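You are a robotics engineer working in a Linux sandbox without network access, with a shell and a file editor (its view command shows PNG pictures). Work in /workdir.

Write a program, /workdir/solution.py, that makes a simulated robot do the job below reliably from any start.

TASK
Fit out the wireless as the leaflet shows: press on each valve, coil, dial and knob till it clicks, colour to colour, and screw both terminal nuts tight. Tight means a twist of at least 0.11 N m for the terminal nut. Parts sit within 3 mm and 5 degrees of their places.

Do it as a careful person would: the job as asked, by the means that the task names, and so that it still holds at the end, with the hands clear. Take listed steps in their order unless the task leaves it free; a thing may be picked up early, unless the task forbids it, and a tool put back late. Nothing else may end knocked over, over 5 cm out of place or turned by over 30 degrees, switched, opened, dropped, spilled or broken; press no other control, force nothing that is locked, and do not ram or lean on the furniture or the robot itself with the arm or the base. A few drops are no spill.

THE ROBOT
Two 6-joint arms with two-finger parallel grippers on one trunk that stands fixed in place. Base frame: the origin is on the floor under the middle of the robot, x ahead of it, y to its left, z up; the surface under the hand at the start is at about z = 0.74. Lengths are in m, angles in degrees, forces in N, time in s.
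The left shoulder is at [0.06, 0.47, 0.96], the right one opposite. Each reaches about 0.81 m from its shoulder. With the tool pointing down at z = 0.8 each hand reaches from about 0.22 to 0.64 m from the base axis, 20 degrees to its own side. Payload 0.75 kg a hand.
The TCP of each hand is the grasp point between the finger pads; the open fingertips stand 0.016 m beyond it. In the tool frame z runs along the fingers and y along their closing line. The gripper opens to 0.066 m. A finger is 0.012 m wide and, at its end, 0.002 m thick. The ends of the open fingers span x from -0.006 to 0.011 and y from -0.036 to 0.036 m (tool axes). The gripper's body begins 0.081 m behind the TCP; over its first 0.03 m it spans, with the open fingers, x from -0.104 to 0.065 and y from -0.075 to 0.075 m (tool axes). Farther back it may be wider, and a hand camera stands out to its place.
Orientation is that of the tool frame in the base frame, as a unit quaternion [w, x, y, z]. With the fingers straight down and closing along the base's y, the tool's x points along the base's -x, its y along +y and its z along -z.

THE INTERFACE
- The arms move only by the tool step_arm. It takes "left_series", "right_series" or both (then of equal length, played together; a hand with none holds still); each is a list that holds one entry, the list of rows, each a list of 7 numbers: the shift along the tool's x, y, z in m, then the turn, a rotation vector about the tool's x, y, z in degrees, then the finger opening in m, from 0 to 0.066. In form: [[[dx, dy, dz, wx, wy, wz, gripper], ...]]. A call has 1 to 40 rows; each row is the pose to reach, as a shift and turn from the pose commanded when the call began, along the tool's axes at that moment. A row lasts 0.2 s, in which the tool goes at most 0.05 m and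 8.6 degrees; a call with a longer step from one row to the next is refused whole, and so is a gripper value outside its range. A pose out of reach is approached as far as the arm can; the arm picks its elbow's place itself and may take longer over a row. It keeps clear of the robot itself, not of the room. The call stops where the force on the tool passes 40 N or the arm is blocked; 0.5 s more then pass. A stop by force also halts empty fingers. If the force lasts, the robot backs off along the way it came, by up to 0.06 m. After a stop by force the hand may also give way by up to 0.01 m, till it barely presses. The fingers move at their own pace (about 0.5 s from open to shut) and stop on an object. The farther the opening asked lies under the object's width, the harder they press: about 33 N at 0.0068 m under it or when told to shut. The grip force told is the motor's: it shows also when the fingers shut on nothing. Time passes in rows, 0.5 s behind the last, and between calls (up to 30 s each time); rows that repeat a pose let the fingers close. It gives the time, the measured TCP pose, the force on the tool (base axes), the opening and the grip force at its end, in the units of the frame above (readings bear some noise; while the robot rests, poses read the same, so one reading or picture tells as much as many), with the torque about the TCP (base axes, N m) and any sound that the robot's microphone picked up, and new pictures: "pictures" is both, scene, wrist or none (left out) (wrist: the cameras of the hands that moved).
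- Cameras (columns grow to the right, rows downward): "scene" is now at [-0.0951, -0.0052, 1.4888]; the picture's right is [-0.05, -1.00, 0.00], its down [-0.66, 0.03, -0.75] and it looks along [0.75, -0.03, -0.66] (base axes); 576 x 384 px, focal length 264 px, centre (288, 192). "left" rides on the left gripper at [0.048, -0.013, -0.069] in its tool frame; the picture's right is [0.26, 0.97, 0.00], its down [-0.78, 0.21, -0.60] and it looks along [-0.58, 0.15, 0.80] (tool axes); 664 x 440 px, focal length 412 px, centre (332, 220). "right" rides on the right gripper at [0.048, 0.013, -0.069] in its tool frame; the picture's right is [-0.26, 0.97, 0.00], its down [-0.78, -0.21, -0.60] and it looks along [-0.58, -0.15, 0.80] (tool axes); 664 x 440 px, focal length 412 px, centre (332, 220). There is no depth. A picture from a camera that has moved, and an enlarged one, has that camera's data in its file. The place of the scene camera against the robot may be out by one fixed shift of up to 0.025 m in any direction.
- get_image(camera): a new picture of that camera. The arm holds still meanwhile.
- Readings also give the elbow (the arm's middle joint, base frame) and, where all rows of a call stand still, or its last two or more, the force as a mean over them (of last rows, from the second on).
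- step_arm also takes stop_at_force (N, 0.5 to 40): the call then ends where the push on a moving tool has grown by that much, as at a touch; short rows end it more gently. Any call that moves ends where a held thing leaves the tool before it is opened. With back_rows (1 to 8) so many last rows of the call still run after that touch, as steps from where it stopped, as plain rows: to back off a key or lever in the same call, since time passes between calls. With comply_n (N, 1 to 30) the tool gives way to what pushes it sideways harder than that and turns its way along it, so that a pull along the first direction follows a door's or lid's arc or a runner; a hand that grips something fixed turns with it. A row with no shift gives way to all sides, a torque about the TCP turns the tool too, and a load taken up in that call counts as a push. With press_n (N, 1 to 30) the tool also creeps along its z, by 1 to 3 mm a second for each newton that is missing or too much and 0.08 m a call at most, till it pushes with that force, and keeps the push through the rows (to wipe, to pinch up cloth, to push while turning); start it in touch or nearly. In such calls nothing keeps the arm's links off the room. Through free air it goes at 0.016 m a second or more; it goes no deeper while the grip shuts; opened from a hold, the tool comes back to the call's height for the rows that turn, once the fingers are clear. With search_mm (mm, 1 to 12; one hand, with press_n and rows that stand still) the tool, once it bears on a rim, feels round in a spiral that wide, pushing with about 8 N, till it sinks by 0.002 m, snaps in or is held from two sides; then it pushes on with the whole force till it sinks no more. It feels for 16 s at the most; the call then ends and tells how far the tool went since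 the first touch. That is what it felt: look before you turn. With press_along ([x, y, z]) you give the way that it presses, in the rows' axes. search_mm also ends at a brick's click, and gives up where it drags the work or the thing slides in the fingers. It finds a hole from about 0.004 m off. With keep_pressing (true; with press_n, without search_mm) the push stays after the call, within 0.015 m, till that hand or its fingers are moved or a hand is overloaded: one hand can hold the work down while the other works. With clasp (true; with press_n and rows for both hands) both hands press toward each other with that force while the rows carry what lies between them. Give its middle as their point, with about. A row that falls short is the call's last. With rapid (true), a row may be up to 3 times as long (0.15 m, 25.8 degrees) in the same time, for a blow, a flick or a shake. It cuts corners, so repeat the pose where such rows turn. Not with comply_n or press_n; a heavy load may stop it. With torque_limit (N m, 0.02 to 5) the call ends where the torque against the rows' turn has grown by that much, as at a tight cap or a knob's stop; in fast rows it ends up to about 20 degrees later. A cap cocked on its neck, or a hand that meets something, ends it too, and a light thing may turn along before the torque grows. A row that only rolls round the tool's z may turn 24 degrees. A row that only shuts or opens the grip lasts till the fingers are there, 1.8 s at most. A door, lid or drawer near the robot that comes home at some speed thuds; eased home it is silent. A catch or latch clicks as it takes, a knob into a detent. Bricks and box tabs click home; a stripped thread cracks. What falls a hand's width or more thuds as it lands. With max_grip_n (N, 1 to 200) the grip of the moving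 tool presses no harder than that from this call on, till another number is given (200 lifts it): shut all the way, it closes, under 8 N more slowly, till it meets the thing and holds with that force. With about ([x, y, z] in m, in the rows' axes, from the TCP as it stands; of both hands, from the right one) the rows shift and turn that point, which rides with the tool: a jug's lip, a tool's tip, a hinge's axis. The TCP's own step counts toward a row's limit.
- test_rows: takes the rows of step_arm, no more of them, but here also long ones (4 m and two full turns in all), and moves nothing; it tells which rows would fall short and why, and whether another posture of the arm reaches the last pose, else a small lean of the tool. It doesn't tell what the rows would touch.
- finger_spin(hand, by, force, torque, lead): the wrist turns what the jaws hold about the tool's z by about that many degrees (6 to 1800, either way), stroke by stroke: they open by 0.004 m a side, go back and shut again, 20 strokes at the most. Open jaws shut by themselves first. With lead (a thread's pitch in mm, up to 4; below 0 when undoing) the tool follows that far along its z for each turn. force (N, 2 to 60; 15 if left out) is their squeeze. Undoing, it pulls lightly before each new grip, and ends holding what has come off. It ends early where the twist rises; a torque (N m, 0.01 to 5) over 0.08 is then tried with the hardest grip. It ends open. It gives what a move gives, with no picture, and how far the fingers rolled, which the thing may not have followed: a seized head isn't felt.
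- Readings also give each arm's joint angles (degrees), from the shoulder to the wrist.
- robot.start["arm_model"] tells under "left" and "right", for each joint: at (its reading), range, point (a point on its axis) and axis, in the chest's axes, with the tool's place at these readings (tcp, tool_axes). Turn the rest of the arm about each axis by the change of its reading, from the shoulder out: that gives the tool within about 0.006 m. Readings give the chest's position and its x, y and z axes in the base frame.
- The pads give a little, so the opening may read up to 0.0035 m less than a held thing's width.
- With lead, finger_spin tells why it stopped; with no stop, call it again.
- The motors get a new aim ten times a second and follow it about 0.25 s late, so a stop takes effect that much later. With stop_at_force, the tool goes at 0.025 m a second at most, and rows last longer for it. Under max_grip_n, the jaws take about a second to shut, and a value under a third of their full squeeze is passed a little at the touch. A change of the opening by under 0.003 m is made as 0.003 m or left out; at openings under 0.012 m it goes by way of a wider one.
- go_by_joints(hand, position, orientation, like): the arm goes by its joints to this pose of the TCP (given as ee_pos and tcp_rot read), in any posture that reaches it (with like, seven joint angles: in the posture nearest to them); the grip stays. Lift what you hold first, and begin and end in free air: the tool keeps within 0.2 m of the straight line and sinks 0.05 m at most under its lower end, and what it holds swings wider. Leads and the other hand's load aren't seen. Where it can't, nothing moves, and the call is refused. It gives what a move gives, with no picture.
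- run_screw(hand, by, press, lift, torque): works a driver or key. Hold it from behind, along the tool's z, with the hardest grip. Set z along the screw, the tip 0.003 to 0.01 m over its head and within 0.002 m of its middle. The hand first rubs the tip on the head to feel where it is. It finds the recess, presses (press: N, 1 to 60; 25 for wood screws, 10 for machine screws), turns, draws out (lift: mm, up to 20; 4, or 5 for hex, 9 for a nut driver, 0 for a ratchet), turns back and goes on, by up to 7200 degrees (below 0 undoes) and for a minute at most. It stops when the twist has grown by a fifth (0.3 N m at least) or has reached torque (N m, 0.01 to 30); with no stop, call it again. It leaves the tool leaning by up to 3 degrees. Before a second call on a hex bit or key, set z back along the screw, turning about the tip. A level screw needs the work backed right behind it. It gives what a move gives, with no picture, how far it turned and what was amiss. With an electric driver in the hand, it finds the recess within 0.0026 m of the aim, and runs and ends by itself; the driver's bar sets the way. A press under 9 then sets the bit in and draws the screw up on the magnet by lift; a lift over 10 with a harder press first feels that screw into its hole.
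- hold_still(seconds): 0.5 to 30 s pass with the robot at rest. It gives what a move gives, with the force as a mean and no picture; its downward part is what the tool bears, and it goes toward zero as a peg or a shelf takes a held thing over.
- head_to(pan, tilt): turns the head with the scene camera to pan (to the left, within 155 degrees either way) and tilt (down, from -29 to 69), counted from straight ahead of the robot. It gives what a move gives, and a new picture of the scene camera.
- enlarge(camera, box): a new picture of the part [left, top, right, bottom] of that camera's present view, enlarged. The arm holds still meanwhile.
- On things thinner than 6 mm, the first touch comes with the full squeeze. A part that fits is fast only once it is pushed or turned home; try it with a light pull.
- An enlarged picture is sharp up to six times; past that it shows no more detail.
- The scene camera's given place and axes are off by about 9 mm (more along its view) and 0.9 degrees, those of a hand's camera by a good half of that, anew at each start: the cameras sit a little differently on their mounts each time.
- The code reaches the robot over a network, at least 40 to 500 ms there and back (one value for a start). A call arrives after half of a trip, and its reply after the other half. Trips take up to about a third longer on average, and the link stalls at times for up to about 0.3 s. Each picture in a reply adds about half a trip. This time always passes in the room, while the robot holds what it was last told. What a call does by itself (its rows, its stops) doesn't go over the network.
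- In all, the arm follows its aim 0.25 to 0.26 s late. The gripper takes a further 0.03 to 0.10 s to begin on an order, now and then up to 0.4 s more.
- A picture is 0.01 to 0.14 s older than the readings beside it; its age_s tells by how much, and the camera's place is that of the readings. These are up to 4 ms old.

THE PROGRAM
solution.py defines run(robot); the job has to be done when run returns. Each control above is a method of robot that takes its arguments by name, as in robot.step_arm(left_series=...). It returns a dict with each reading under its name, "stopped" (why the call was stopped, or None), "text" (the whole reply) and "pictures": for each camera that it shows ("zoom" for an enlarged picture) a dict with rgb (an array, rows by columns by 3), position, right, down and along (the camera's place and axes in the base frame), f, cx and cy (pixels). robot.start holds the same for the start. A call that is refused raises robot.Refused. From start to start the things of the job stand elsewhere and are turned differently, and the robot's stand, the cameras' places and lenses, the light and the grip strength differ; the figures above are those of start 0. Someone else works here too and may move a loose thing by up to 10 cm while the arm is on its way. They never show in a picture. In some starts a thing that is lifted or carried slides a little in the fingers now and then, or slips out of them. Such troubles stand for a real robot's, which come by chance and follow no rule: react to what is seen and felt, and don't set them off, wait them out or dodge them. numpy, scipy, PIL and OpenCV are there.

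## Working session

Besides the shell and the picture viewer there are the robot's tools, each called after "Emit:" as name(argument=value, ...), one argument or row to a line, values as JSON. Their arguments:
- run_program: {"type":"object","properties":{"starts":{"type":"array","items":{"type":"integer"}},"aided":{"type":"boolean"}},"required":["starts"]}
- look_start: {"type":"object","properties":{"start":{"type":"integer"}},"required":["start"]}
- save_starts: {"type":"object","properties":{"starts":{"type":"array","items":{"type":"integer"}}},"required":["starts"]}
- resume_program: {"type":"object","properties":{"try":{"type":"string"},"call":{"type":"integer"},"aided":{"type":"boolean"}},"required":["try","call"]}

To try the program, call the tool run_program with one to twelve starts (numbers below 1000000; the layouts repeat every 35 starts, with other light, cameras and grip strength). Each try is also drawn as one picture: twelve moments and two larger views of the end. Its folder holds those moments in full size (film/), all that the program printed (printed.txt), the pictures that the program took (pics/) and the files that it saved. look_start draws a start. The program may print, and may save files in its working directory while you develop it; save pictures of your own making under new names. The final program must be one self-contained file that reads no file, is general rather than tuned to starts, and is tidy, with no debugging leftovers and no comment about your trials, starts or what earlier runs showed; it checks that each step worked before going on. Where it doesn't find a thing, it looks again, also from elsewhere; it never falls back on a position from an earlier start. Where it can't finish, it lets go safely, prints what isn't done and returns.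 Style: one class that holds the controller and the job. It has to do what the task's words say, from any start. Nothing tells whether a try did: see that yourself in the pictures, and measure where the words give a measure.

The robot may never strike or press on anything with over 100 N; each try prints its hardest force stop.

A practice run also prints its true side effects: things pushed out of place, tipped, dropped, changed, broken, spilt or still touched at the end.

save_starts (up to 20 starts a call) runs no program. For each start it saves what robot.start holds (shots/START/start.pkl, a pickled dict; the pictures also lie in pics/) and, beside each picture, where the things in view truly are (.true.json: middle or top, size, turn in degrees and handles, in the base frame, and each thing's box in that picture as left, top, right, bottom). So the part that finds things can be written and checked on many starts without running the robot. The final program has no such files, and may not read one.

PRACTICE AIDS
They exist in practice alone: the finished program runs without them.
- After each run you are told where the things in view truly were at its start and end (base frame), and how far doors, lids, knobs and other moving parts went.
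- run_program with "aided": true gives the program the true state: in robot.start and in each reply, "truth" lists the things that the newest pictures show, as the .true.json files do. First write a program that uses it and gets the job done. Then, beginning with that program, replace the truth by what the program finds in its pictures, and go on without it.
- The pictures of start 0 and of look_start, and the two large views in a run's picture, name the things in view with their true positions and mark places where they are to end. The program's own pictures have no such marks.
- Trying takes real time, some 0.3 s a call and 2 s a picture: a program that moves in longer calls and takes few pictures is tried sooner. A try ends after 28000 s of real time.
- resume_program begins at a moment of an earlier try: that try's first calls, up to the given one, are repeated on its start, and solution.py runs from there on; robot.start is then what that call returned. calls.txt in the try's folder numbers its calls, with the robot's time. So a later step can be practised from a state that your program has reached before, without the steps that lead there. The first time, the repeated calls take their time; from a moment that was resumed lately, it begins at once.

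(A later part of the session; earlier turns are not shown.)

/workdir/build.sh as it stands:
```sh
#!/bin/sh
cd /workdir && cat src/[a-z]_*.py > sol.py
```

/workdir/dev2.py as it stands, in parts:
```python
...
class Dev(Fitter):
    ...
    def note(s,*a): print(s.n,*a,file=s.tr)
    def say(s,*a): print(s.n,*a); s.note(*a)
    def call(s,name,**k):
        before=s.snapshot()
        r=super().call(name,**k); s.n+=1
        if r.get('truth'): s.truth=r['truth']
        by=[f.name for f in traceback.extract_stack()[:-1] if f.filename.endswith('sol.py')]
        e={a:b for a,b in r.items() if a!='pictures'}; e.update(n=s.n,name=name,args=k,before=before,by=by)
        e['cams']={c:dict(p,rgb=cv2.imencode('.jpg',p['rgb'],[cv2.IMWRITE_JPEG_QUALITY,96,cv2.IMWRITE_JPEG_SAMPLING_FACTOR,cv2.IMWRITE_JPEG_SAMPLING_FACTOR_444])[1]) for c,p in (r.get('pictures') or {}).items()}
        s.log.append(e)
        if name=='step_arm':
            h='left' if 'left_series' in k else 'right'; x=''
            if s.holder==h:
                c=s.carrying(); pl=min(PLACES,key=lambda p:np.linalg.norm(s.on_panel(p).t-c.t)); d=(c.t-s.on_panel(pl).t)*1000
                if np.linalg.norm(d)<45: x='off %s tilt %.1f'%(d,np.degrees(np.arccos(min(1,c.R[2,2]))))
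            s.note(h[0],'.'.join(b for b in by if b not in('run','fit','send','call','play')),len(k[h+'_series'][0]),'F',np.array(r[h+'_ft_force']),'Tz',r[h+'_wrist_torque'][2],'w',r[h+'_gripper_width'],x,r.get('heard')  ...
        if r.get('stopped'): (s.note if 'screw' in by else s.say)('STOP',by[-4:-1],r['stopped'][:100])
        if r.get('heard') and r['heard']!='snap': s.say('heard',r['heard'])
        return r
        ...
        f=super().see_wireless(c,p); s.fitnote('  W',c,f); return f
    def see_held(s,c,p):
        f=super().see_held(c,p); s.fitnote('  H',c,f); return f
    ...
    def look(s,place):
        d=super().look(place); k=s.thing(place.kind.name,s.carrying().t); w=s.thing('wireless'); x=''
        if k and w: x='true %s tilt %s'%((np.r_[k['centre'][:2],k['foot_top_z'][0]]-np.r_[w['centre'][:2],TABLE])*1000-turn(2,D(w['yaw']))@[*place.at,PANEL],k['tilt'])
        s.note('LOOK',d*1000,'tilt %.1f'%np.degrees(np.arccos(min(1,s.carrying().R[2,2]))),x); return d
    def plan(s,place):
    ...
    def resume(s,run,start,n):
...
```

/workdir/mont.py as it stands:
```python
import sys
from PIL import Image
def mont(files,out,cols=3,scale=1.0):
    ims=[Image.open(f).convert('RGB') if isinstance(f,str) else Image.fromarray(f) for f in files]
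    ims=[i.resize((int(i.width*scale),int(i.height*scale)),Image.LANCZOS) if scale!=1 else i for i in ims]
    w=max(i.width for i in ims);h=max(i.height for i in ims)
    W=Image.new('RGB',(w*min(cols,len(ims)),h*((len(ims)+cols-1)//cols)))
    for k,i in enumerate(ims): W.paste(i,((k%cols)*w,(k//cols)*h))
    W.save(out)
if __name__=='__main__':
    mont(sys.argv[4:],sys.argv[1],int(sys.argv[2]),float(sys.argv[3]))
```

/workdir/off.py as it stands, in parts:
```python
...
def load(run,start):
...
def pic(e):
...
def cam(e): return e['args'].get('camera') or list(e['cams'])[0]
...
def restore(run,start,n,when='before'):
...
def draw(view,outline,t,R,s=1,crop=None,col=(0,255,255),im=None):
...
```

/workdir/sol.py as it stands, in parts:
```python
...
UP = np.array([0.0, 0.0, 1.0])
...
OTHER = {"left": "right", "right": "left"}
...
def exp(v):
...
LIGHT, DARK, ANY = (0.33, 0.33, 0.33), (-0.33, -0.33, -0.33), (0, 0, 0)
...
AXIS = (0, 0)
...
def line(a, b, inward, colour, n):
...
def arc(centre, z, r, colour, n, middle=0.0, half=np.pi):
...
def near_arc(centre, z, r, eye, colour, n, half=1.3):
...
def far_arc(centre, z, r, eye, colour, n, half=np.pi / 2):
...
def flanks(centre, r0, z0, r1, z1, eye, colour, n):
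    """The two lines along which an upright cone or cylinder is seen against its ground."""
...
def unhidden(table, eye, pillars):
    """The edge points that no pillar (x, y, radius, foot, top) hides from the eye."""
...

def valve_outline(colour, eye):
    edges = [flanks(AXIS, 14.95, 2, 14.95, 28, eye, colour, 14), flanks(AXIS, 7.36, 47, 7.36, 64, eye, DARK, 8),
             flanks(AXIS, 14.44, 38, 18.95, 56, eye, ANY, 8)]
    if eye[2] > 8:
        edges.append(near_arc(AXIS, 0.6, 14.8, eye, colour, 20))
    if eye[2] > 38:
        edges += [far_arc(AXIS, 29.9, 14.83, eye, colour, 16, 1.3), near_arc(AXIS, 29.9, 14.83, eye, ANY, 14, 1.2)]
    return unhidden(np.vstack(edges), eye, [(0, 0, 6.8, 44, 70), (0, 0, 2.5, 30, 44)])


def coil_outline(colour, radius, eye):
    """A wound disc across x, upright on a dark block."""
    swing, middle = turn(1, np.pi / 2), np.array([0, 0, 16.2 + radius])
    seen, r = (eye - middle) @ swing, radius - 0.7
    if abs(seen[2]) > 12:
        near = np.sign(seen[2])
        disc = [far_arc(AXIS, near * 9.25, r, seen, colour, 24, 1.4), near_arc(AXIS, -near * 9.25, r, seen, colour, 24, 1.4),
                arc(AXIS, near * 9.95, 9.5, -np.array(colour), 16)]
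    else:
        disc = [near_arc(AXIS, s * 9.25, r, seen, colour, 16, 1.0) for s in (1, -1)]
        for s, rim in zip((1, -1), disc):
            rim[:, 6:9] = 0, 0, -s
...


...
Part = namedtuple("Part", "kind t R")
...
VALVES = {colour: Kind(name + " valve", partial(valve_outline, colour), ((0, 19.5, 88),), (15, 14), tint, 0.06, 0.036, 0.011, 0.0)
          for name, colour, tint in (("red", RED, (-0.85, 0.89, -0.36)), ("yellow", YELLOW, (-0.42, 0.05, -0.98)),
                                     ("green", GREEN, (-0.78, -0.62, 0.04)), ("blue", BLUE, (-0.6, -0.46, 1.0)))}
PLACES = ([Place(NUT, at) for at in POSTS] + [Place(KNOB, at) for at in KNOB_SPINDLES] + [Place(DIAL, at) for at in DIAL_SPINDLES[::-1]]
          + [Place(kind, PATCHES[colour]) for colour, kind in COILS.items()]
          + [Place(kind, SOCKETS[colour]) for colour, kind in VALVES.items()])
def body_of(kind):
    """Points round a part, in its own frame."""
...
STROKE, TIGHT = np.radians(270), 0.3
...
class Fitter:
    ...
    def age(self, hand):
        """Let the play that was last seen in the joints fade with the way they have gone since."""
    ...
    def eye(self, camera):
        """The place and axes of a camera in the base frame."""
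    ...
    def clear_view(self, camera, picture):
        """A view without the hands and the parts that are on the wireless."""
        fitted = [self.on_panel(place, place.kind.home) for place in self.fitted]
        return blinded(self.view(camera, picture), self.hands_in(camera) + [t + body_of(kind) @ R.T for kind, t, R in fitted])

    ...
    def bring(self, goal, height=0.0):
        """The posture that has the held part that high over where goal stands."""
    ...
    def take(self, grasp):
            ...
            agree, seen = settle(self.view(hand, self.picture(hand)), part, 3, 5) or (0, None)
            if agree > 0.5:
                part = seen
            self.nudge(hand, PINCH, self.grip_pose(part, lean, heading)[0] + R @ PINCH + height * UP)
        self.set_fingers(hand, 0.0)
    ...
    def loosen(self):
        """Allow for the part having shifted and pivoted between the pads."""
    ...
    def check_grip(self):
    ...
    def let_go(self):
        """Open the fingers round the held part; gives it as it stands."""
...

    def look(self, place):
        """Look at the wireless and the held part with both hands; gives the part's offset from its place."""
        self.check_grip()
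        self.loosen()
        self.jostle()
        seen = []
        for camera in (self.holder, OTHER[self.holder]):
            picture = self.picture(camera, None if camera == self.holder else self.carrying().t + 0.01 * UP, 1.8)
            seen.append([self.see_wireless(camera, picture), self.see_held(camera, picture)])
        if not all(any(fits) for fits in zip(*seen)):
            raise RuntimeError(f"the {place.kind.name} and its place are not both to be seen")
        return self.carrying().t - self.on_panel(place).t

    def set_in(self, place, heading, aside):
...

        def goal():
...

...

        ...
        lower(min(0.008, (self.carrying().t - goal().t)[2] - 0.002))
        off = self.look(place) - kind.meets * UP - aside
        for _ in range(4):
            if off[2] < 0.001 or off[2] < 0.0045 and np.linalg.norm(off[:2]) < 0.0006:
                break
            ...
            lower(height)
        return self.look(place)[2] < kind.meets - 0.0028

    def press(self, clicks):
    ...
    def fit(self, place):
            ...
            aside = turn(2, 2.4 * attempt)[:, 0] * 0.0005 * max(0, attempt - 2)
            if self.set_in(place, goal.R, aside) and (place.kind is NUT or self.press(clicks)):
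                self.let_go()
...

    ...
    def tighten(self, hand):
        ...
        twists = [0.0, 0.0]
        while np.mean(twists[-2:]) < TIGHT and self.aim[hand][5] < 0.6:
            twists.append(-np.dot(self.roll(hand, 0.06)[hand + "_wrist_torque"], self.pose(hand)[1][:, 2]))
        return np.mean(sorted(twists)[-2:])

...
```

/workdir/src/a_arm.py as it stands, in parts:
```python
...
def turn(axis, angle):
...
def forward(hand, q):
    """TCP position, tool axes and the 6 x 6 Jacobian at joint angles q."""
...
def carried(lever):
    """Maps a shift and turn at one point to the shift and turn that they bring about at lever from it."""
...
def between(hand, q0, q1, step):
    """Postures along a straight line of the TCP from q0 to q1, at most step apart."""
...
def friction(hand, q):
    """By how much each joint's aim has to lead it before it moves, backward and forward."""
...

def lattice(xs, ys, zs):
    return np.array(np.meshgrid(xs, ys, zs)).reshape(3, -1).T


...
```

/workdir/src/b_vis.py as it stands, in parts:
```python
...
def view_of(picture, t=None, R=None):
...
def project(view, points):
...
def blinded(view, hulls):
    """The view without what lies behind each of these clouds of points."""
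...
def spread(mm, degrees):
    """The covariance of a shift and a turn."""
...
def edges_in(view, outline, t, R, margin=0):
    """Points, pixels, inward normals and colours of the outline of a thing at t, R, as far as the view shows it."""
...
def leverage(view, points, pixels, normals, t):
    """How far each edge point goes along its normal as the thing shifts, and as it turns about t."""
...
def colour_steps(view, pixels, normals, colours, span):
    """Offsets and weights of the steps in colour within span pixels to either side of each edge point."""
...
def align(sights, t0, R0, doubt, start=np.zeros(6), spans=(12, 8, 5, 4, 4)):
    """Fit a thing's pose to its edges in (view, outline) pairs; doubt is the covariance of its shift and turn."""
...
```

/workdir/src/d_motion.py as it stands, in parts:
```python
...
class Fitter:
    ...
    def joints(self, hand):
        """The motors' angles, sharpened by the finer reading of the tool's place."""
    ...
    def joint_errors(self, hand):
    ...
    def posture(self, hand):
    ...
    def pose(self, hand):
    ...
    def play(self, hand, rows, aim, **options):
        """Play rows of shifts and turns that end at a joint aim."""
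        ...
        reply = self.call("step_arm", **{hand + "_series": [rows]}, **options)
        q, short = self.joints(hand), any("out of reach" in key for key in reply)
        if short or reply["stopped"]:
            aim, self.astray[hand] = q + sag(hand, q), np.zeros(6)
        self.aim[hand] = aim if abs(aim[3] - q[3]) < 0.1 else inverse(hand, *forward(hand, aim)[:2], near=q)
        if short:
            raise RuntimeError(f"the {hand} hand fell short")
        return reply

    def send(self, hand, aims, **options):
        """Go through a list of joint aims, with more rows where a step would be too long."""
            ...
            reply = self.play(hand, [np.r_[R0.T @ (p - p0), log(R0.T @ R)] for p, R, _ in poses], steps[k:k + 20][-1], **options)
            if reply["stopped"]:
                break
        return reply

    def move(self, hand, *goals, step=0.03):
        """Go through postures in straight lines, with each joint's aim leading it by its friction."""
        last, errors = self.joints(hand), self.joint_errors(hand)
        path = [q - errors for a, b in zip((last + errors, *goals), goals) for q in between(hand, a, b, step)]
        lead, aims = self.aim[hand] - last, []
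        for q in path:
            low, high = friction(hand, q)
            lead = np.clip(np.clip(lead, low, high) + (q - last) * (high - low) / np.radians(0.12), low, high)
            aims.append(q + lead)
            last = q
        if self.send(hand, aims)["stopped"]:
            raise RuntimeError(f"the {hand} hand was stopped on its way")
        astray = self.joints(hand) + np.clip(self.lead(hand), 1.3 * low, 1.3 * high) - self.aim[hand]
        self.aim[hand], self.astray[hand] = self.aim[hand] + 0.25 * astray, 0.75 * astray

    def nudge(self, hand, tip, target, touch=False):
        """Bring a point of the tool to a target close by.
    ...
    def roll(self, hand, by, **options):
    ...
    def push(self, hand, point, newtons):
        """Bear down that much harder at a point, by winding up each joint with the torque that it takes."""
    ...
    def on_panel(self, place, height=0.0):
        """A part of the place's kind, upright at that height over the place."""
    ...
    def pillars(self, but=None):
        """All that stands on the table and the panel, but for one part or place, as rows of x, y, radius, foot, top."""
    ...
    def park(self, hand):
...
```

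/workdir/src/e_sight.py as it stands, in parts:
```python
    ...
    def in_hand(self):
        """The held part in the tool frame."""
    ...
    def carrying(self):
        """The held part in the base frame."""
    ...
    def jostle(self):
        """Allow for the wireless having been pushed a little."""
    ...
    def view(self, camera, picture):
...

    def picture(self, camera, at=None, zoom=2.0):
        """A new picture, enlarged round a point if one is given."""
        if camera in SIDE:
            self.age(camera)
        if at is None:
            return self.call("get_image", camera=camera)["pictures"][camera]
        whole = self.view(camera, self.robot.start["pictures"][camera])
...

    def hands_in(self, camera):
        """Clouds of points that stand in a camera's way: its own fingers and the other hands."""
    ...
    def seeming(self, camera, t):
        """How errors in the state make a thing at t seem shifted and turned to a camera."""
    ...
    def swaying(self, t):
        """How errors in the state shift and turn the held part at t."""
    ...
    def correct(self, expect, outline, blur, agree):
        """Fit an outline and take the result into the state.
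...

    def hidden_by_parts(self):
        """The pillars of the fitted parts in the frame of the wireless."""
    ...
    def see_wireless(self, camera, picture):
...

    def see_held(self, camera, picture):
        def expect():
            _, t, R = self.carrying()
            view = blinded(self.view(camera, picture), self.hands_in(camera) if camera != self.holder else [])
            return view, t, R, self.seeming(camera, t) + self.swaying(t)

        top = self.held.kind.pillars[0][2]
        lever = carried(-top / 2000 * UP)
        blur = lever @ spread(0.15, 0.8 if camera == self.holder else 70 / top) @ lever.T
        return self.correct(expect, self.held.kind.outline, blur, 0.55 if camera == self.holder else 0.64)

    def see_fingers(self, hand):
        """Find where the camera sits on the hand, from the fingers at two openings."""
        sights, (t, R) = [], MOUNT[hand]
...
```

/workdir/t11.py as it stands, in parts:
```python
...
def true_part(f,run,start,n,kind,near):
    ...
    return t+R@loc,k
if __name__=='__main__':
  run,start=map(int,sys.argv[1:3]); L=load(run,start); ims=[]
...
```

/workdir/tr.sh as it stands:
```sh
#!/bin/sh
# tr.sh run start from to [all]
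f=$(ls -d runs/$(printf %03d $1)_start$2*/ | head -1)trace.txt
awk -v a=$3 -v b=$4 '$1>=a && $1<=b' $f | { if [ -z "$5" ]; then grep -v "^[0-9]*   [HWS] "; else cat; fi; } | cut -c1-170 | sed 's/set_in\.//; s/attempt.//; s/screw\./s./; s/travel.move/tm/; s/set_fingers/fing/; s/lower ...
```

View /workdir/v/a.png

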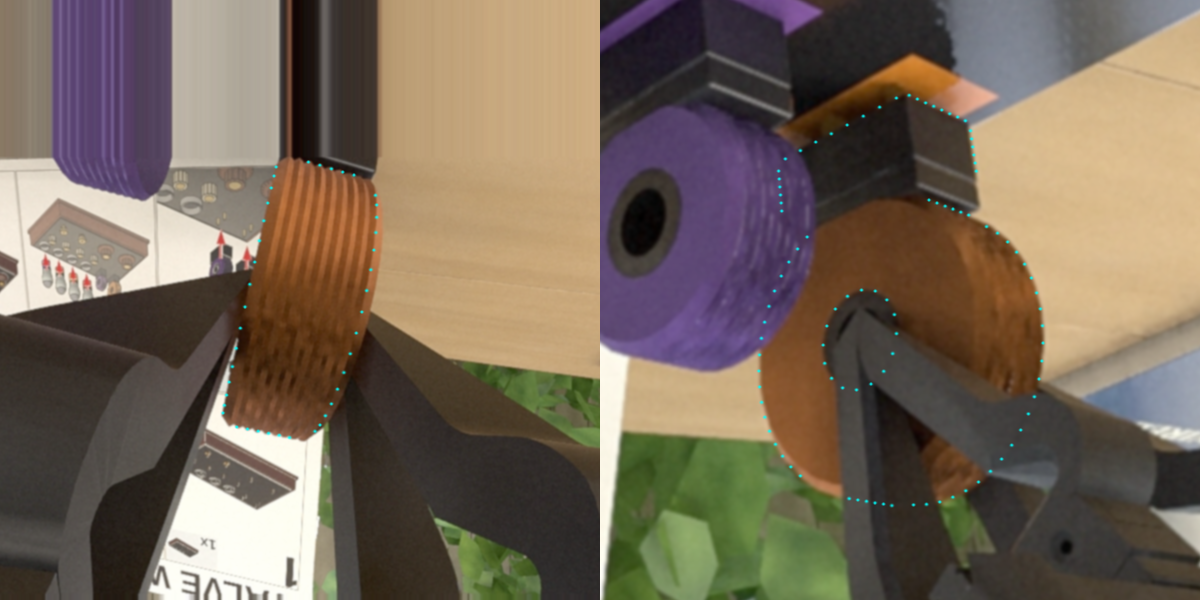

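```bash
cd /workdir; cat > t13.py <<'EOF'
from off import *
from t11 import true_part
import sys
out=[]
for run,start in [(27,0),(27,2)]:
  L=load(run,start)
  for e in L:
    if 'look' not in e['by'] or not e['cams']: continue
    n=e['n']; f=restore(run,start,n); c=cam(e); f.age(c); p=pic(e); w=f.see_wireless(c,p); v=f.view(c,p)
    kind,t,R=f.carrying(); tt,k=true_part(f,run,start,n,kind,t)
    if k['tilt']>2: continue
    own=c==f.holder
    fitted=[f.on_panel(pl,pl.kind.home) for pl in f.fitted]
    hulls=([] if own else f.hands_in(c))+[a+body_of(kk)@b.T for kk,a,b in fitted if np.linalg.norm((a-v.t)[:2])<np.linalg.norm((t-v.t)[:2])-.01]
    out.append(dict(id=(start,n),kind=kind.name,own=own,w=bool(w),jpg=list(e['cams'].values())[0],cam=(v.t,v.R),hulls=hulls,t=t,tt=tt,R=R,yaw=k['yaw']))
pickle.dump(out,open('looks.pkl','wb')); print(len(out))
EOF
python t13.py; cat > t14.py <<'EOF'
from off import *
import sys
np.set_printoptions(precision=2,suppress=True,linewidth=220,formatter={'float':lambda v:'%5.2f'%v})
def V(l): return blinded(view_of(dict(l['jpg'],rgb=cv2.imdecode(l['jpg']['rgb'],1)),*l['cam']),l['hulls'])
def refit(looks,make,p0,rounds=6):
    p=np.array(p0,float); views=[V(l) for l in looks]
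    for it in range(rounds):
        N=np.eye(len(p))*0.5; g=(np.array(p0)-p)*0.5; ag=[]
        for l,v in zip(looks,views):
            o=make(p,l); doubt=spread(0.5 if l['w'] else 4,1.2); t0=l['tt'] if l['w'] else l['t']
            fit=align([(v,o)],t0,l['R'],doubt,spans=(8,5,4)); ag.append(fit.agree)
            pts,px,nm,col=edges_in(v,o,fit.t,fit.R)
            off,w=colour_steps(v,px,nm,col,5); sh=w*np.exp(-.5*(off/2.0)**2); tot=sh.sum(1); r=(sh*off).sum(1)/(tot+1e-9); w=tot/(tot+.15)
            J=leverage(v,pts,px,nm,fit.t); eye=(v.t-fit.t)@fit.R*1000; T0=o(eye)
            idx=cdist(pts,fit.t+T0[:,:3]@fit.R.T/1000).argmin(1); K=[]
            for j in range(len(p)):
                T=make(p+np.eye(len(p))[j]*.01,l)(eye)
                K.append(((project(v,fit.t+T[idx,:3]@fit.R.T/1000)-px)*nm).sum(1)/.01 if T.shape==T0.shape else np.zeros(len(px)))
            K=np.transpose(K); firm=np.linalg.inv(doubt); A=J.T@(J*w[:,None])/4+firm; B=J.T@(K*w[:,None])/4; b=J.T@(w*r)/4-firm@fit.shift
            N+=K.T@(K*w[:,None])/4-B.T@np.linalg.solve(A,B); g+=K.T@(w*r)/4-B.T@np.linalg.solve(A,b)
        p+=np.linalg.solve(N,g); print(p,'agree %.3f'%np.mean(ag))
    return p
LK=pickle.load(open('looks.pkl','rb'))
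if __name__=='__main__':
    COL={k.name:c for c,k in VALVES.items()}
    def make(p,l):
        colour=COL[l['kind']]
        def o(eye):
            edges=[flanks(AXIS,p[0],2,p[0],28,eye,colour,14),flanks(AXIS,p[1],47,p[1],64,eye,DARK,8),flanks(AXIS,p[2],38,p[3],56,eye,ANY,8)]
            if eye[2]>8: edges.append(near_arc(AXIS,p[4],p[5],eye,colour,20))
            if eye[2]>38: edges+=[far_arc(AXIS,p[6],p[7],eye,colour,16,1.3),near_arc(AXIS,p[6],p[7],eye,ANY,14,1.2)]
            return unhidden(np.vstack(edges),eye,[(0,0,6.8,44,70),(0,0,2.5,30,44)])
        return o
    p0=[14.95,7.36,14.44,18.95,.6,14.8,29.9,14.83]
    refit([l for l in LK if 'valve' in l['kind'] and not l['own']][::3],make,p0,4)
    refit([l for l in LK if 'valve' in l['kind'] and l['own']][::3],make,p0,4)
EOF
python t14.py
```

```text
480
[14.75  7.56 14.39 18.89  1.80 14.59 30.18 14.59] agree 0.691
[14.75  7.71 14.42 18.94  1.90 14.67 30.17 14.58] agree 0.766
[14.75  7.76 14.42 18.96  1.91 14.68 30.17 14.58] agree 0.765
[14.75  7.71 14.42 18.97  1.91 14.69 30.17 14.58] agree 0.764
[15.00  7.44 14.62 19.19  0.60 14.80 29.57 14.99] agree 0.745
[15.01  7.45 14.62 19.24  0.60 14.80 29.53 15.02] agree 0.749
[15.01  7.45 14.62 19.25  0.60 14.80 29.52 15.03] agree 0.749
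[15.01  7.45 14.62 19.26  0.60 14.80 29.53 15.03] agree 0.749
```

```bash
cd /workdir; cat > t15.py <<'EOF'
from t14 import *
COL={k.name:c for c,k in COILS.items()}; RAD={'purple coil':22,'orange coil':29}
def make(p,l):
    colour=COL[l['kind']]; radius=RAD[l['kind']]+p[0]
    def o(eye):
        swing, middle = turn(1, np.pi / 2), np.array([0, 0, p[1] + RAD[l['kind']]])
        seen, r = (eye - middle) @ swing, radius - p[2]
        if abs(seen[2]) > 12:
            near = np.sign(seen[2])
            disc = [far_arc(AXIS, near * p[3], r, seen, colour, 24, 1.4), near_arc(AXIS, -near * p[3], r, seen, colour, 24, 1.4),
                    arc(AXIS, near * 9.95, p[7], -np.array(colour), 16)]
        else:
            disc = [near_arc(AXIS, s * p[3], r, seen, colour, 16, 1.0) for s in (1, -1)]
            for s, rim in zip((1, -1), disc):
                rim[:, 6:9] = 0, 0, -s
        disc = np.vstack(disc + [flanks(AXIS, radius, -7, radius, 7, seen, colour, 6)])
        disc[:, :9] = (disc[:, :9].reshape(-1, 3, 3) @ swing.T).reshape(-1, 9)
        disc[:, :3] += middle
        corners = np.array([[1, 1, 1], [-1, 1, 1], [-1, -1, 1], [1, -1, 1]]) * p[4:7]
        sides = list(zip(corners, np.roll(corners, -1, 0)))
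        front = [(eye - a) @ np.cross(b - a, UP) > 0 for a, b in sides]
        block = [line(a, b, UP, ANY, 8) for (a, b), shown in zip(sides, front) if shown]
        block += [line(a + UP, a + 12 * UP, -a * [1, 1, 0], ANY, 6) for k, a in enumerate(corners) if front[k] != front[k - 1]]
        return np.vstack([disc[disc[:, 2] > 19], *block])
    return o
p0=[0,16.2,.7,9.25,9.7,17.9,.4,9.5]
C=[l for l in LK if 'coil' in l['kind']]
refit([l for l in C if not l['own']],make,p0,3)
p=refit([l for l in C if l['own']],make,p0,4)
ims=[]
for l in [l for l in C if l['own']][::8][:4]:
    v=V(l); o=make(p,l); eye=(v.t-l['t'])@l['R']*1000; fit=align([(v,o)],l['t'],l['R'],spread(3,2)); print(l['id'],eye,fit.agree,fit.count)
    ims.append(draw(v,o,fit.t,fit.R,1.5,480))
cv2.imwrite('v/a.png',np.hstack(ims[:3])[:,:,::-1])
EOF
python t15.py
```

```text
[ 0.00 16.48  0.38  8.49  9.72 17.95  0.40  9.63] agree 0.730
[ 0.01 16.57  0.35  8.39  9.73 17.96  0.44  9.68] agree 0.739
[ 0.00 16.58  0.35  8.40  9.73 17.96  0.44  9.68] agree 0.740
[ 0.00 16.66  1.06  9.48  9.88 18.54  0.48  9.33] agree 0.528
[ 0.30 16.33  2.23 10.00 10.14 17.90  0.40  9.50] agree 0.552
[-0.20 16.83  2.17 10.09  9.99 17.73  0.40  9.50] agree 0.616
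[-0.26 16.90  2.02 10.08 10.31 16.61  0.41  9.50] agree 0.651
(0, 529) [ 7.89 -85.85 51.04] 0.5862087019029582 39
(0, 576) [ 7.47 -89.75 48.80] 0.5831165872746602 40
(0, 642) [ 7.56 -84.57 52.95] 0.6580237155467947 38
(2, 519) [10.45 -83.85 74.08] 0.5787188846608273 44
```

View /workdir/v/a.png

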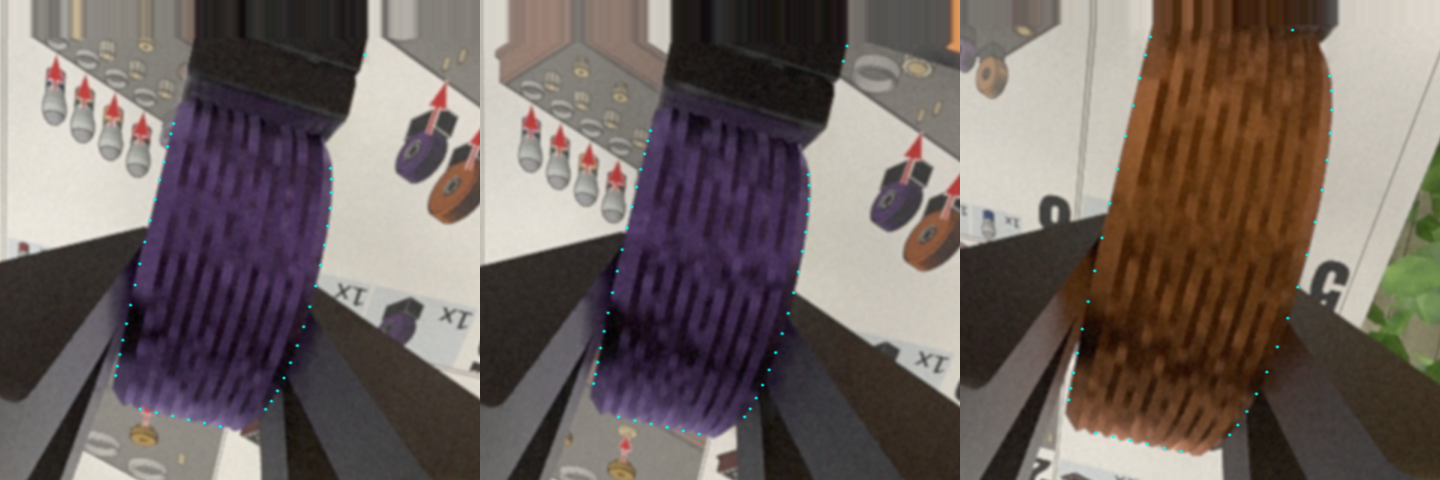

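```bash
cd /workdir; ./tr.sh 27 0 531 583 | cut -c1-120 | sed 's/Tz [^ ]* w [^ ]* //' ; ./tr.sh 27 0 272 338 | grep LOOK;  ./tr.sh 27 0 96 135 | cut -d' ' -f1,3 | tr '\n' ' ' | sed 's/s.grip_nut.//g'; python q10.py 27 0 100 125 0 right
```

```text
531 l move 5 F [-8.4 8.2 3.4] off [-0.7 2. 20.3] tilt 0.4 
532 l ln 3 F [-17.4 15.9 3. ] off [0.6 1. 19.5] tilt 0.5 
534 LOOK [-0.1 0.8 19.6] tilt 0.6 true [1.3 1.2 19. ] tilt 1
535 l ln 4 F [-0.9 0. 2.5] off [1.1 0. 15.5] tilt 0.5 
536 l ln 3 F [-0.5 0.5 1.3] off [1.3 0.7 13.9] tilt 0.7 
537 l ln 3 F [11.6 -9.4 -2.9] off [-1.3 0.7 9.1] tilt 1.0 
538 l ln 4 F [-16.1 14.3 3.5] off [-0.5 -0.2 9.8] tilt 0.7 
539 l ln 3 F [0.6 -1.7 6.7] off [-0.1 -0.6 10. ] tilt 1.0 
541 LOOK [0.8 -0.6 9.3] tilt 0.8 true [1.3 -0.8 9. ] tilt 1
542 l move 8 F [-6.9 5.3 4.3] off [1.5 4.6 21.6] tilt 0.4 
543 l ln 4 F [-16.8 15.7 2.5] off [1.2 -0.6 24.1] tilt 0.5 
545 LOOK [0.9 -0.5 24.4] tilt 0.7 true [1.3 -0.8 24. ] tilt 1
546 l ln 4 F [-14.7 14.1 2.6] off [1.2 -1.4 16.4] tilt 0.8 
547 l ln 4 F [2.2 -1.6 -1.5] off [0.8 -1. 16.6] tilt 1.0 
548 l ln 2 F [8.6 -7.4 -3.3] off [0.5 -0.9 16.1] tilt 1.1 
549 l ln 2 F [10.8 -8.5 -2.8] off [-1.8 -0.7 13.2] tilt 1.6 
550 l ln 5 F [-13.3 10.7 3.1] off [-0.3 -1.5 13.2] tilt 1.1 
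551 l ln 4 F [-5.7 5. 4.5] off [1.4 -1.7 11.1] tilt 0.5 
553 LOOK [0.8 -2. 11.3] tilt 0.6 true [2.3 -1.8 11. ] tilt 1
554 l move 8 F [-0.8 0. 2.2] off [0.7 2.9 20.8] tilt 0.2 
555 l ln 4 F [-16.6 15.6 2.8] off [0.8 -0.4 19.1] tilt 0.4 
557 LOOK [1.4 -0.4 19.2] tilt 0.6 true [2.3 -0.8 19. ] tilt 0
558 l ln 2 F [-7.1 7.9 2.6] off [1.5 -0.6 19.2] tilt 0.6 
559 l ln 2 F [-2.5 2.9 1. ] off [0.1 0.2 14.4] tilt 0.7 
560 l ln 4 F [-13.4 11.9 4.6] off [-0.1 -0.4 10.5] tilt 0.8 
561 l ln 3 F [4.2 -4.3 5.4] off [1.1 -1.2 10.4] tilt 0.9 
563 LOOK [1. -1. 10.3] tilt 0.8 true [1.3 -0.8 10. ] tilt 1
564 l move 8 F [3.1 -4.2 2.5] off [2.3 3.9 23.6] tilt 0.1 
565 l ln 5 F [-16.8 15.6 3.4] off [-1.6 -1.8 16.2] tilt 0.4 
567 LOOK [-1.8 -1.8 16.4] tilt 0.7 true [-0.7 -1.8 16. ] tilt 1
568 l ln 4 F [0.2 0. 3.2] off [-0.1 -1.4 14.3] tilt 0.8 
569 l ln 2 F [7.3 -8.1 -0.4] off [-0.7 -0.3 10.8] tilt 1.0 
570 l ln 3 F [-1.4 1.6 2.1] off [0.7 0.5 10.5] tilt 0.8 
571 l ln 4 F [-18.5 16.6 7.2] off [2.9 -0.1 10.2] tilt 0.7 
573 LOOK [1.1 0.6 10. ] tilt 2.6 true [3.3 0.2 9. ] tilt 3
574 l move 10 F [1.3 -1. 4.3] off [0.5 -0.1 23.6] tilt 0.1 
575 l ln 2 F [3.9 -4.5 1.9] off [-2.1 -0.8 18.8] tilt 0.3 
577 LOOK [-1.9 -0.7 18.6] tilt 0.3 true [-0.7 -0.8 18. ] tilt 1
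578 l ln 4 F [-16. 13.7 3.7] off [-2.2 -0.1 13.1] tilt 0.7 
579 l ln 3 F [-5.1 4.5 4. ] off [0.7 1.6 12.7] tilt 0.4 
580 l ln 3 F [-14. 14.4 4. ] off [0.9 1. 10.3] tilt 0.3 
581 l ln 3 F [0. -0.3 3.1] off [0.1 0.3 5.5] tilt 0.3 
583 LOOK [0.4 0.3 5.4] tilt 0.3 true [1.3 0.2 5. ] tilt 1
278 LOOK [-0.1 0.7 36.8] tilt 0.2 true [0.1 0.3 36. ] tilt 3
282 LOOK [0.8 0.6 21.2] tilt 0.8 true [0.1 0.3 20. ] tilt 3
288 LOOK [0.3 -0.8 12. ] tilt 0.5 true [0.1 -0.7 11. ] tilt 2
292 LOOK [-0.6 -1.9 20.8] tilt 0.4 true [-0.9 -1.7 20. ] tilt 1
299 LOOK [0.9 -0.2 11.4] tilt 0.5 true [1.1 -0.7 11. ] tilt 0
303 LOOK [0.9 0.4 20.6] tilt 1.4 true [1.1 0.3 20. ] tilt 1
308 LOOK [0.9 -0.5 11.3] tilt 0.6 true [0.1 -0.7 10. ] tilt 1
312 LOOK [1.1 0.4 17.5] tilt 1.1 true [1.1 0.3 17. ] tilt 1
317 LOOK [0.8 -0. 11.1] tilt 1.5 true [1.1 0.3 11. ] tilt 1
321 LOOK [-1. -1.1 20.1] tilt 0.6 true [-0.9 -1.7 20. ] tilt 0
329 LOOK [-0.6 0.1 8.8] tilt 0.3 true [-0.9 0.3 9. ] tilt 0
96 s.tighten.roll 97 s.tighten.roll 98 s.tighten.roll 99 s.tighten.roll 100 s.tighten.roll 101 s.tighten.roll 102 s.tighten.roll 103 s.tighten.roll 104 s.tighten.roll 105 s.tighten.roll 106 fing 107 roll 108 nudge 109 ease 110 fing 111 s.roll 112 fing 113 roll 114 fing 115 s.roll 116 fing 117 roll 118 fing 119 s.roll 120 fing 121 roll 122 fing 123 s.roll 124 fing 125 roll 126 fing 127 s.roll 128 fing 129 roll 130 fing 131 s.roll 131 [', 132 fing 133 roll 135 nudge 100 roll   tip [  0.1  -0.6  13.4] tool [ -0.2   0.6] lean 9.3 q [ 39.1  58.5  41.3   1.9  71.4  18.3] w 24.0
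101 roll   tip [ -0.0  -0.6  13.4] tool [ -0.2   0.6] lean 9.3 q [ 39.1  58.5  41.3   1.9  71.4  21.9] w 24.0
102 roll   tip [  0.1  -0.5  13.4] tool [ -0.1   0.5] lean 9.3 q [ 39.1  58.5  41.2   1.9  71.4  25.7] w 24.0
103 roll   tip [ -0.1  -0.4  13.2] tool [ -0.2   0.4] lean 9.3 q [ 39.1  58.5  41.3   2.0  71.4  29.1] w 23.7
104 roll   tip [ -0.3  -0.4  13.2] tool [ -0.4   0.3] lean 9.2 q [ 39.1  58.6  41.0   2.0  71.7  32.7] w 23.4
105 roll   tip [ -0.2  -0.3  13.0] tool [ -0.3   0.3] lean 9.3 q [ 39.1  58.5  41.2   2.0  71.4  36.2] w 23.4
106 set_fi tip [ -0.4   0.1  13.3] tool [ -0.4  -0.1] lean 9.3 q [ 39.1  58.5  41.2   2.1  71.4  36.3] w 40.5
107 roll   tip [ -1.8   0.2  12.0] tool [  1.8   0.1] lean 9.1 q [ 39.2  58.5  41.5   2.0  71.4 -135.8] w 40.5
108 nudge  tip [ -0.4   1.7  18.5] tool [  0.4   1.7] lean 9.4 q [ 39.2  58.4  40.3   2.1  72.2 -136.1] w 40.5
109 ease   tip [ -0.7   1.4  17.3] tool [  0.7   1.4] lean 9.3 q [ 39.2  58.4  40.5   2.1  72.1 -136.1] w 40.5
110 set_fi tip [ -0.1  -0.6  16.9] tool [  0.1  -0.6] lean 9.2 q [ 39.1  58.4  40.6   1.9  72.2 -136.1] w 24.9
111 roll   tip [  0.2  -0.7  16.6] tool [  0.7  -0.2] lean 9.2 q [ 39.0  58.4  40.7   2.0  72.1 133.1] w 24.3
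112 set_fi tip [  0.2  -0.6  16.8] tool [  0.6  -0.2] lean 9.2 q [ 39.0  58.4  40.6   2.0  72.1 133.8] w 40.5
113 roll   tip [ -0.2   0.3  15.8] tool [  0.2   0.3] lean 9.4 q [ 39.1  58.4  41.0   2.0  71.7 -135.8] w 40.5
114 set_fi tip [ -0.5  -0.7  15.6] tool [  0.5  -0.7] lean 9.0 q [ 39.1  58.6  40.5   1.9  72.3 -135.9] w 24.3
115 roll   tip [ -0.0  -0.3  15.5] tool [  0.3   0.0] lean 9.2 q [ 39.1  58.6  40.6   2.0  72.1 133.5] w 24.3
116 set_fi tip [ -0.2   0.0  15.8] tool [ -0.0   0.2] lean 9.2 q [ 39.1  58.6  40.6   2.1  72.1 133.8] w 40.5
117 roll   tip [ -0.2   0.3  15.1] tool [  0.2   0.2] lean 9.3 q [ 39.2  58.5  40.8   1.8  71.8 -135.6] w 40.5
118 set_fi tip [  0.1  -0.3  15.0] tool [ -0.1  -0.3] lean 9.3 q [ 39.1  58.5  40.9   1.8  71.7 -135.8] w 24.3
119 roll   tip [  0.1  -0.4  15.5] tool [  0.4  -0.1] lean 9.2 q [ 39.1  58.6  40.7   1.8  72.0 133.5] w 24.3
120 set_fi tip [ -0.1  -0.2  15.7] tool [  0.2   0.1] lean 9.2 q [ 39.1  58.6  40.6   1.9  72.1 133.8] w 40.5
121 roll   tip [ -0.5   0.2  17.5] tool [  0.5   0.2] lean 9.2 q [ 39.2  58.5  40.3   1.8  72.4 -135.6] w 40.5
122 set_fi tip [ -0.3  -0.5  17.7] tool [  0.2  -0.5] lean 9.0 q [ 39.1  58.5  40.2   1.9  72.6 -135.8] w 24.6
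123 roll   tip [  0.0  -0.5  17.0] tool [  0.5  -0.0] lean 9.2 q [ 39.0  58.4  40.6   2.0  72.2 133.6] w 24.6
124 set_fi tip [ -0.2  -0.2  17.2] tool [  0.2   0.2] lean 9.2 q [ 39.0  58.4  40.5   2.1  72.3 133.7] w 39.6
125 roll   tip [ -1.1  -0.2  14.8] tool [  1.1  -0.2] lean 9.2 q [ 39.2  58.4  41.1   1.8  71.7 -135.6] w 39.6
```

```bash
cd /workdir; cat > ed.py <<'EOF'
def sub(fn,a,b):
    fn=fn if '.' in fn else __import__('glob').glob(f'/workdir/src/{fn}_*.py')[0]
    s=open(fn).read(); assert s.count(a)==1,(fn,a,s.count(a)); open(fn,'w').write(s.replace(a,b))
def method(fn,name,new):
    """replace a whole def (method or function) by new text"""
    import re
    fn=__import__('glob').glob(f'/workdir/src/{fn}_*.py')[0]; s=open(fn).read()
    m=re.search(r'^( *)def '+name+r'\(',s,re.M); ind=m.group(1)
    e=re.search(r'\n\n+(?= {0,%d}\S)'%len(ind),s[m.start():]); end=m.start()+e.start() if e else len(s.rstrip('\n'))
    open(fn,'w').write(s[:m.start()]+new.strip('\n')+s[end:] if new.strip() else s[:m.start()]+s[end:].lstrip('\n'))
EOF
python - <<'EOF'
from ed import *
method('c','valve_outline','''
def valve_outline(colour, eye):
    edges = [flanks(AXIS, 14.85, 3, 14.85, 28, eye, colour, 14), flanks(AXIS, 7.5, 47, 7.5, 64, eye, DARK, 8),
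             flanks(AXIS, 14.45, 38, 19.05, 56, eye, ANY, 8)]
    if eye[2] > 8:
        edges.append(near_arc(AXIS, 1.7, 14.75, eye, colour, 20))
    if eye[2] > 38:
        edges += [far_arc(AXIS, 29.9, 14.8, eye, colour, 16, 1.3), near_arc(AXIS, 29.9, 14.8, eye, ANY, 14, 1.2)]
    return unhidden(np.vstack(edges), eye, [(0, 0, 6.8, 44, 70), (0, 0, 2.5, 30, 44)])
''')
sub('c','''np.array([0, 0, 16.2 + radius])
    seen, r = (eye - middle) @ swing, radius - 0.7
''','''np.array([0, 0, 16.6 + radius])
    seen = (eye - middle) @ swing
''')
sub('c','''        near = np.sign(seen[2])
        disc = [far_arc(AXIS, near * 9.25, r, seen, colour, 24, 1.4), near_arc(AXIS, -near * 9.25, r, seen, colour, 24, 1.4),
                arc(AXIS, near * 9.95, 9.5, -np.array(colour), 16)]''','''        near, r = np.sign(seen[2]), radius - 0.35
        disc = [far_arc(AXIS, near * 8.5, r, seen, colour, 24, 1.4), near_arc(AXIS, -near * 8.5, r, seen, colour, 24, 1.4),
                arc(AXIS, near * 9.95, 9.65, -np.array(colour), 16)]''')
sub('c','near_arc(AXIS, s * 9.25, r, seen','near_arc(AXIS, s * 10, radius - 2, seen')
method('e','see_held','''
    def see_held(self, camera, picture):
        def expect():
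            (_, t, R), view = self.carrying(), self.view(camera, picture)
            nearer = [hull for hull in self.fitted_hulls() if (hull.mean(0) - t)[:2] @ (view.t - t)[:2] > 0]
            view = blinded(view, self.hands_in(camera) + nearer if camera != self.holder else [])
            return view, t, R, self.seeming(camera, t) + self.swaying(t)

        top, own = self.held.kind.pillars[0][2], camera == self.holder
        lever, ray = carried(-top / 2000 * UP), np.r_[self.carrying().t - self.eye(camera)[0], 0, 0, 0]
        blur = lever @ spread(0.2, 0.8 if own else 70 / top) @ lever.T + np.outer(ray, ray) * (0.015 if own else 0.03) ** 2
        return self.correct(expect, self.held.kind.outline, blur, 0.5 if own else 0.6)
''')
sub('e','''    def hidden_by_parts(self):''','''    def fitted_hulls(self):
        return [t + body_of(kind) @ R.T for kind, t, R in (self.on_panel(place, place.kind.home) for place in self.fitted)]

    def hidden_by_parts(self):''')
sub('f','''        fitted = [self.on_panel(place, place.kind.home) for place in self.fitted]
        return blinded(self.view(camera, picture), self.hands_in(camera) + [t + body_of(kind) @ R.T for kind, t, R in fitted])''','''        return blinded(self.view(camera, picture), self.hands_in(camera) + self.fitted_hulls())''')
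method('h','look','''
    def look(self, place):
        """Look at the wireless and the held part from two or three sides; tells whether both were seen."""
        self.check_grip()
        self.loosen()
        self.jostle()
        seen = []
        for camera, zoom in ((self.holder, None), (OTHER[self.holder], 1.8), ("scene", 6.0)):
            if sum(map(all, seen)) < 2 and (camera != "scene" or not all(seen[0]) or place.kind.grip > 0.03):
                picture = self.picture(camera, zoom and self.carrying().t + 0.01 * UP, zoom)
                seen.append([self.see_wireless(camera, picture), self.see_held(camera, picture)])
        return all(map(any, zip(*seen)))
''')
sub('h','self.picture(camera, zoom and self.carrying().t + 0.01 * UP, zoom)','self.picture(camera, self.carrying().t + 0.01 * UP, zoom)')
sub('h','''            if sum(map(all, seen)) < 2 and (camera != "scene" or not all(seen[0]) or place.kind.grip > 0.03):
''','''            if camera != "scene" or place.kind.grip > 0.03 or not all(seen[0]):
''')
sub('h','((self.holder, None), (OTHER','((self.holder, 1.0), (OTHER')
sub('e','def picture(self, camera, at=None, zoom=2.0):','def picture(self, camera, at=None, zoom=1.0):')
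sub('e','''"""A new picture, enlarged round a point if one is given."""''','''"""A new picture, enlarged round a point by zoom."""''')
sub('e','        if at is None:\n','        if zoom == 1:\n')
sub('h','''        off = self.look(place) - kind.meets * UP - aside
''','''        self.look(place)
        off = self.carrying().t - goal().t
''')
sub('h','''        return self.look(place)[2] < kind.meets - 0.0028
''','''        self.look(place)
        return (self.carrying().t - goal().t)[2] < -0.0015
''')
sub('h','''        self.look(place)
        for attempt''','''        if not self.look(place) and not self.look(place):
            raise RuntimeError(f"the {place.kind.name} and its place are not both to be seen")
        for attempt''')
method('h','press','''
    def press(self, place, clicks):
        """Press the held part down as long as it goes; tells whether it was heard to click, after that many earlier clicks."""
        hand = self.holder
        for _ in range(12):
            force, height = self.reply[hand + "_ft_force"][2], (self.carrying().t - self.on_panel(place).t)[2]
            if self.clicks > clicks or force > (35 if height < 0.006 else 11):
                break
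            if self.push(hand, self.carrying().t, 3.0)["stopped"]:
                break
        return self.clicks > clicks
''')
sub('h','self.press(clicks)','self.press(place, clicks)')
sub('h','''            if agree > 0.5:
                part = seen
''','''            if seen and agree < 0.35:
                raise RuntimeError(f"the {kind.name} is no longer where it was")
            if agree > 0.5:
                part = seen
''')
# falling short
sub('d','''        q, short = self.joints(hand), any("out of reach" in key for key in reply)
        if short or reply["stopped"]:''','''        q, reply["short"] = self.joints(hand), any("out of reach" in key for key in reply)
        if reply["short"] or reply["stopped"]:''')
sub('d','''        if short:
            raise RuntimeError(f"the {hand} hand fell short")
''','')
sub('d','''            if reply["stopped"]:
                break
''','''            if reply["short"] or reply["stopped"]:
                break
''')
method('d','move','''
    def move(self, hand, *goals, step=0.03):
        """Go through postures in straight lines; where the arm falls short, as it may with a straight wrist, go on from there."""
        errors = self.joint_errors(hand)
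        path = np.array([q - errors for a, b in zip((self.posture(hand), *goals), goals) for q in between(hand, a, b, step)])
        for _ in range(4):
            reply = self.send(hand, leading(hand, self.joints(hand), self.aim[hand], path))
            if reply["stopped"] or not reply["short"]:
                break
            path = path[min(np.linalg.norm((path - self.joints(hand))[:, :3], axis=1).argmin() + 1, len(path) - 1):]
        if reply["stopped"] or reply["short"]:
            raise RuntimeError(f"the {hand} hand does not get where it is to go")
        astray = self.joints(hand) + np.clip(self.lead(hand), *1.3 * friction(hand, path[-1])) - self.aim[hand]
        self.aim[hand], self.astray[hand] = self.aim[hand] + 0.25 * astray, 0.75 * astray
''')
sub('a','def lattice(','''def leading(hand, last, aim, path):
    """The aims that draw the joints along a path from the posture last, each leading its joint by the friction."""
    lead, aims = aim - last, []
    for q in path:
        low, high = friction(hand, q)
        lead = np.clip(np.clip(lead, low, high) + (q - last) * (high - low) / np.radians(0.12), low, high)
        aims.append(q + lead)
        last = q
    return aims


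def lattice(''')
sub('h','''        while np.mean(twists[-2:]) < TIGHT and self.aim[hand][5] < 0.6:
            twists.append(-np.dot(self.roll(hand, 0.06)''','''        while np.mean(twists[-2:]) < TIGHT and twists[-1] < 1.3 * TIGHT and self.aim[hand][5] < 0.5:
            twists.append(-np.dot(self.roll(hand, 0.05)''')
sub('h','return np.mean(sorted(twists)[-2:])','return max(np.mean(sorted(twists)[-2:]), max(twists) / 1.3)')
sub('dev2.py',"d=super().look(place); k=","ok=super().look(place); d=s.carrying().t-s.on_panel(place).t; k=")
sub('dev2.py',",x); return d",",x); return ok")
sub('dev2.py',"        if r.get('heard') and","        if any('out of reach' in a for a in r): s.note('SHORT')\n        if r.get('heard') and")
EOF
./build.sh; python -c "import sol"; ./tr.sh 27 0 524 531; cat > solution.py <<'EOF'
import sys; sys.path.insert(0,'/workdir')
from dev2 import *
class X(Dev):
    def trial(s,place,goal,aside,n=8,mm=3):
        hand,kind=s.holder,place.kind
        def g():
            part=s.on_panel(place,kind.meets); return Part(kind,part.t+aside,part.R if kind.flat else goal.R)
        s.move(hand,s.bring(g(),.02),s.bring(g(),.013),step=.004)
        for h in (.007,.003,.002): s.nudge(hand,s.in_hand().t,g().t+h*UP)
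        s.look(place); s.say('before',((s.carrying().t-s.on_panel(place).t)*1000)); t0=s.reply['t']
        R=forward(hand,s.aim[hand])[1]
        r=s.play(hand,np.zeros((3,6)),s.aim[hand],press_n=n,search_mm=mm,press_along=(-UP@s.pose(hand)[1]).tolist())
        s.aim[hand]=s.joints(hand)+np.clip(s.lead(hand),-.03,.03); s.astray[hand]*=0
        s.say('dt',r['t']-t0,r['text'][r['text'].index('right_elbow')+40:][:260].replace('\n',' | '))
        s.look(place); s.say('after',((s.carrying().t-s.on_panel(place).t)*1000),r[hand+'_ft_force'],'tilt %.1f'%np.degrees(np.arccos(s.carrying().R[2,2])))
def run(robot):
    x=X(robot).resume(27,0,528); place=PLACES[8]; goal=x.on_panel(place)
    x.look(place)
    for a in ([0,0],[2,0],[-1.5,1.5],[0,-2],[-1.5,-1.5]):
        c=x.clicks; x.trial(place,goal,np.r_[a,0]/1000)
        if x.clicks>c: break
    else: x.press(place,c)
    x.let_go(); x.fitted.append(place); x.park('right'); x.park('left')
    x.run()
EOF
```

```text
524 l take.fing 3 F [-7.7 1.7 6.4] Tz 0.02 w 0.0189 
525 l take.move 4 F [11.8 -2.2 -10.6] Tz 0.0 w 0.0189 
527 l tm 12 F [-14.6 13.1 2.7] Tz -0.08 w 0.0189 off [-4.3 -2.4 34.2] tilt 0.2 
528 r watch.tm 14 F [-16.5 -11.3 -1.9] Tz -0.03 w 0.0657 
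530 LOOK [-0.3 -0.9 34.9] tilt 1.0 true [0.3 -0.8 34. ] tilt 1
531 l move 5 F [-8.4 8.2 3.4] Tz 0.07 w 0.0189 off [-0.7 2. 20.3] tilt 0.4 
```

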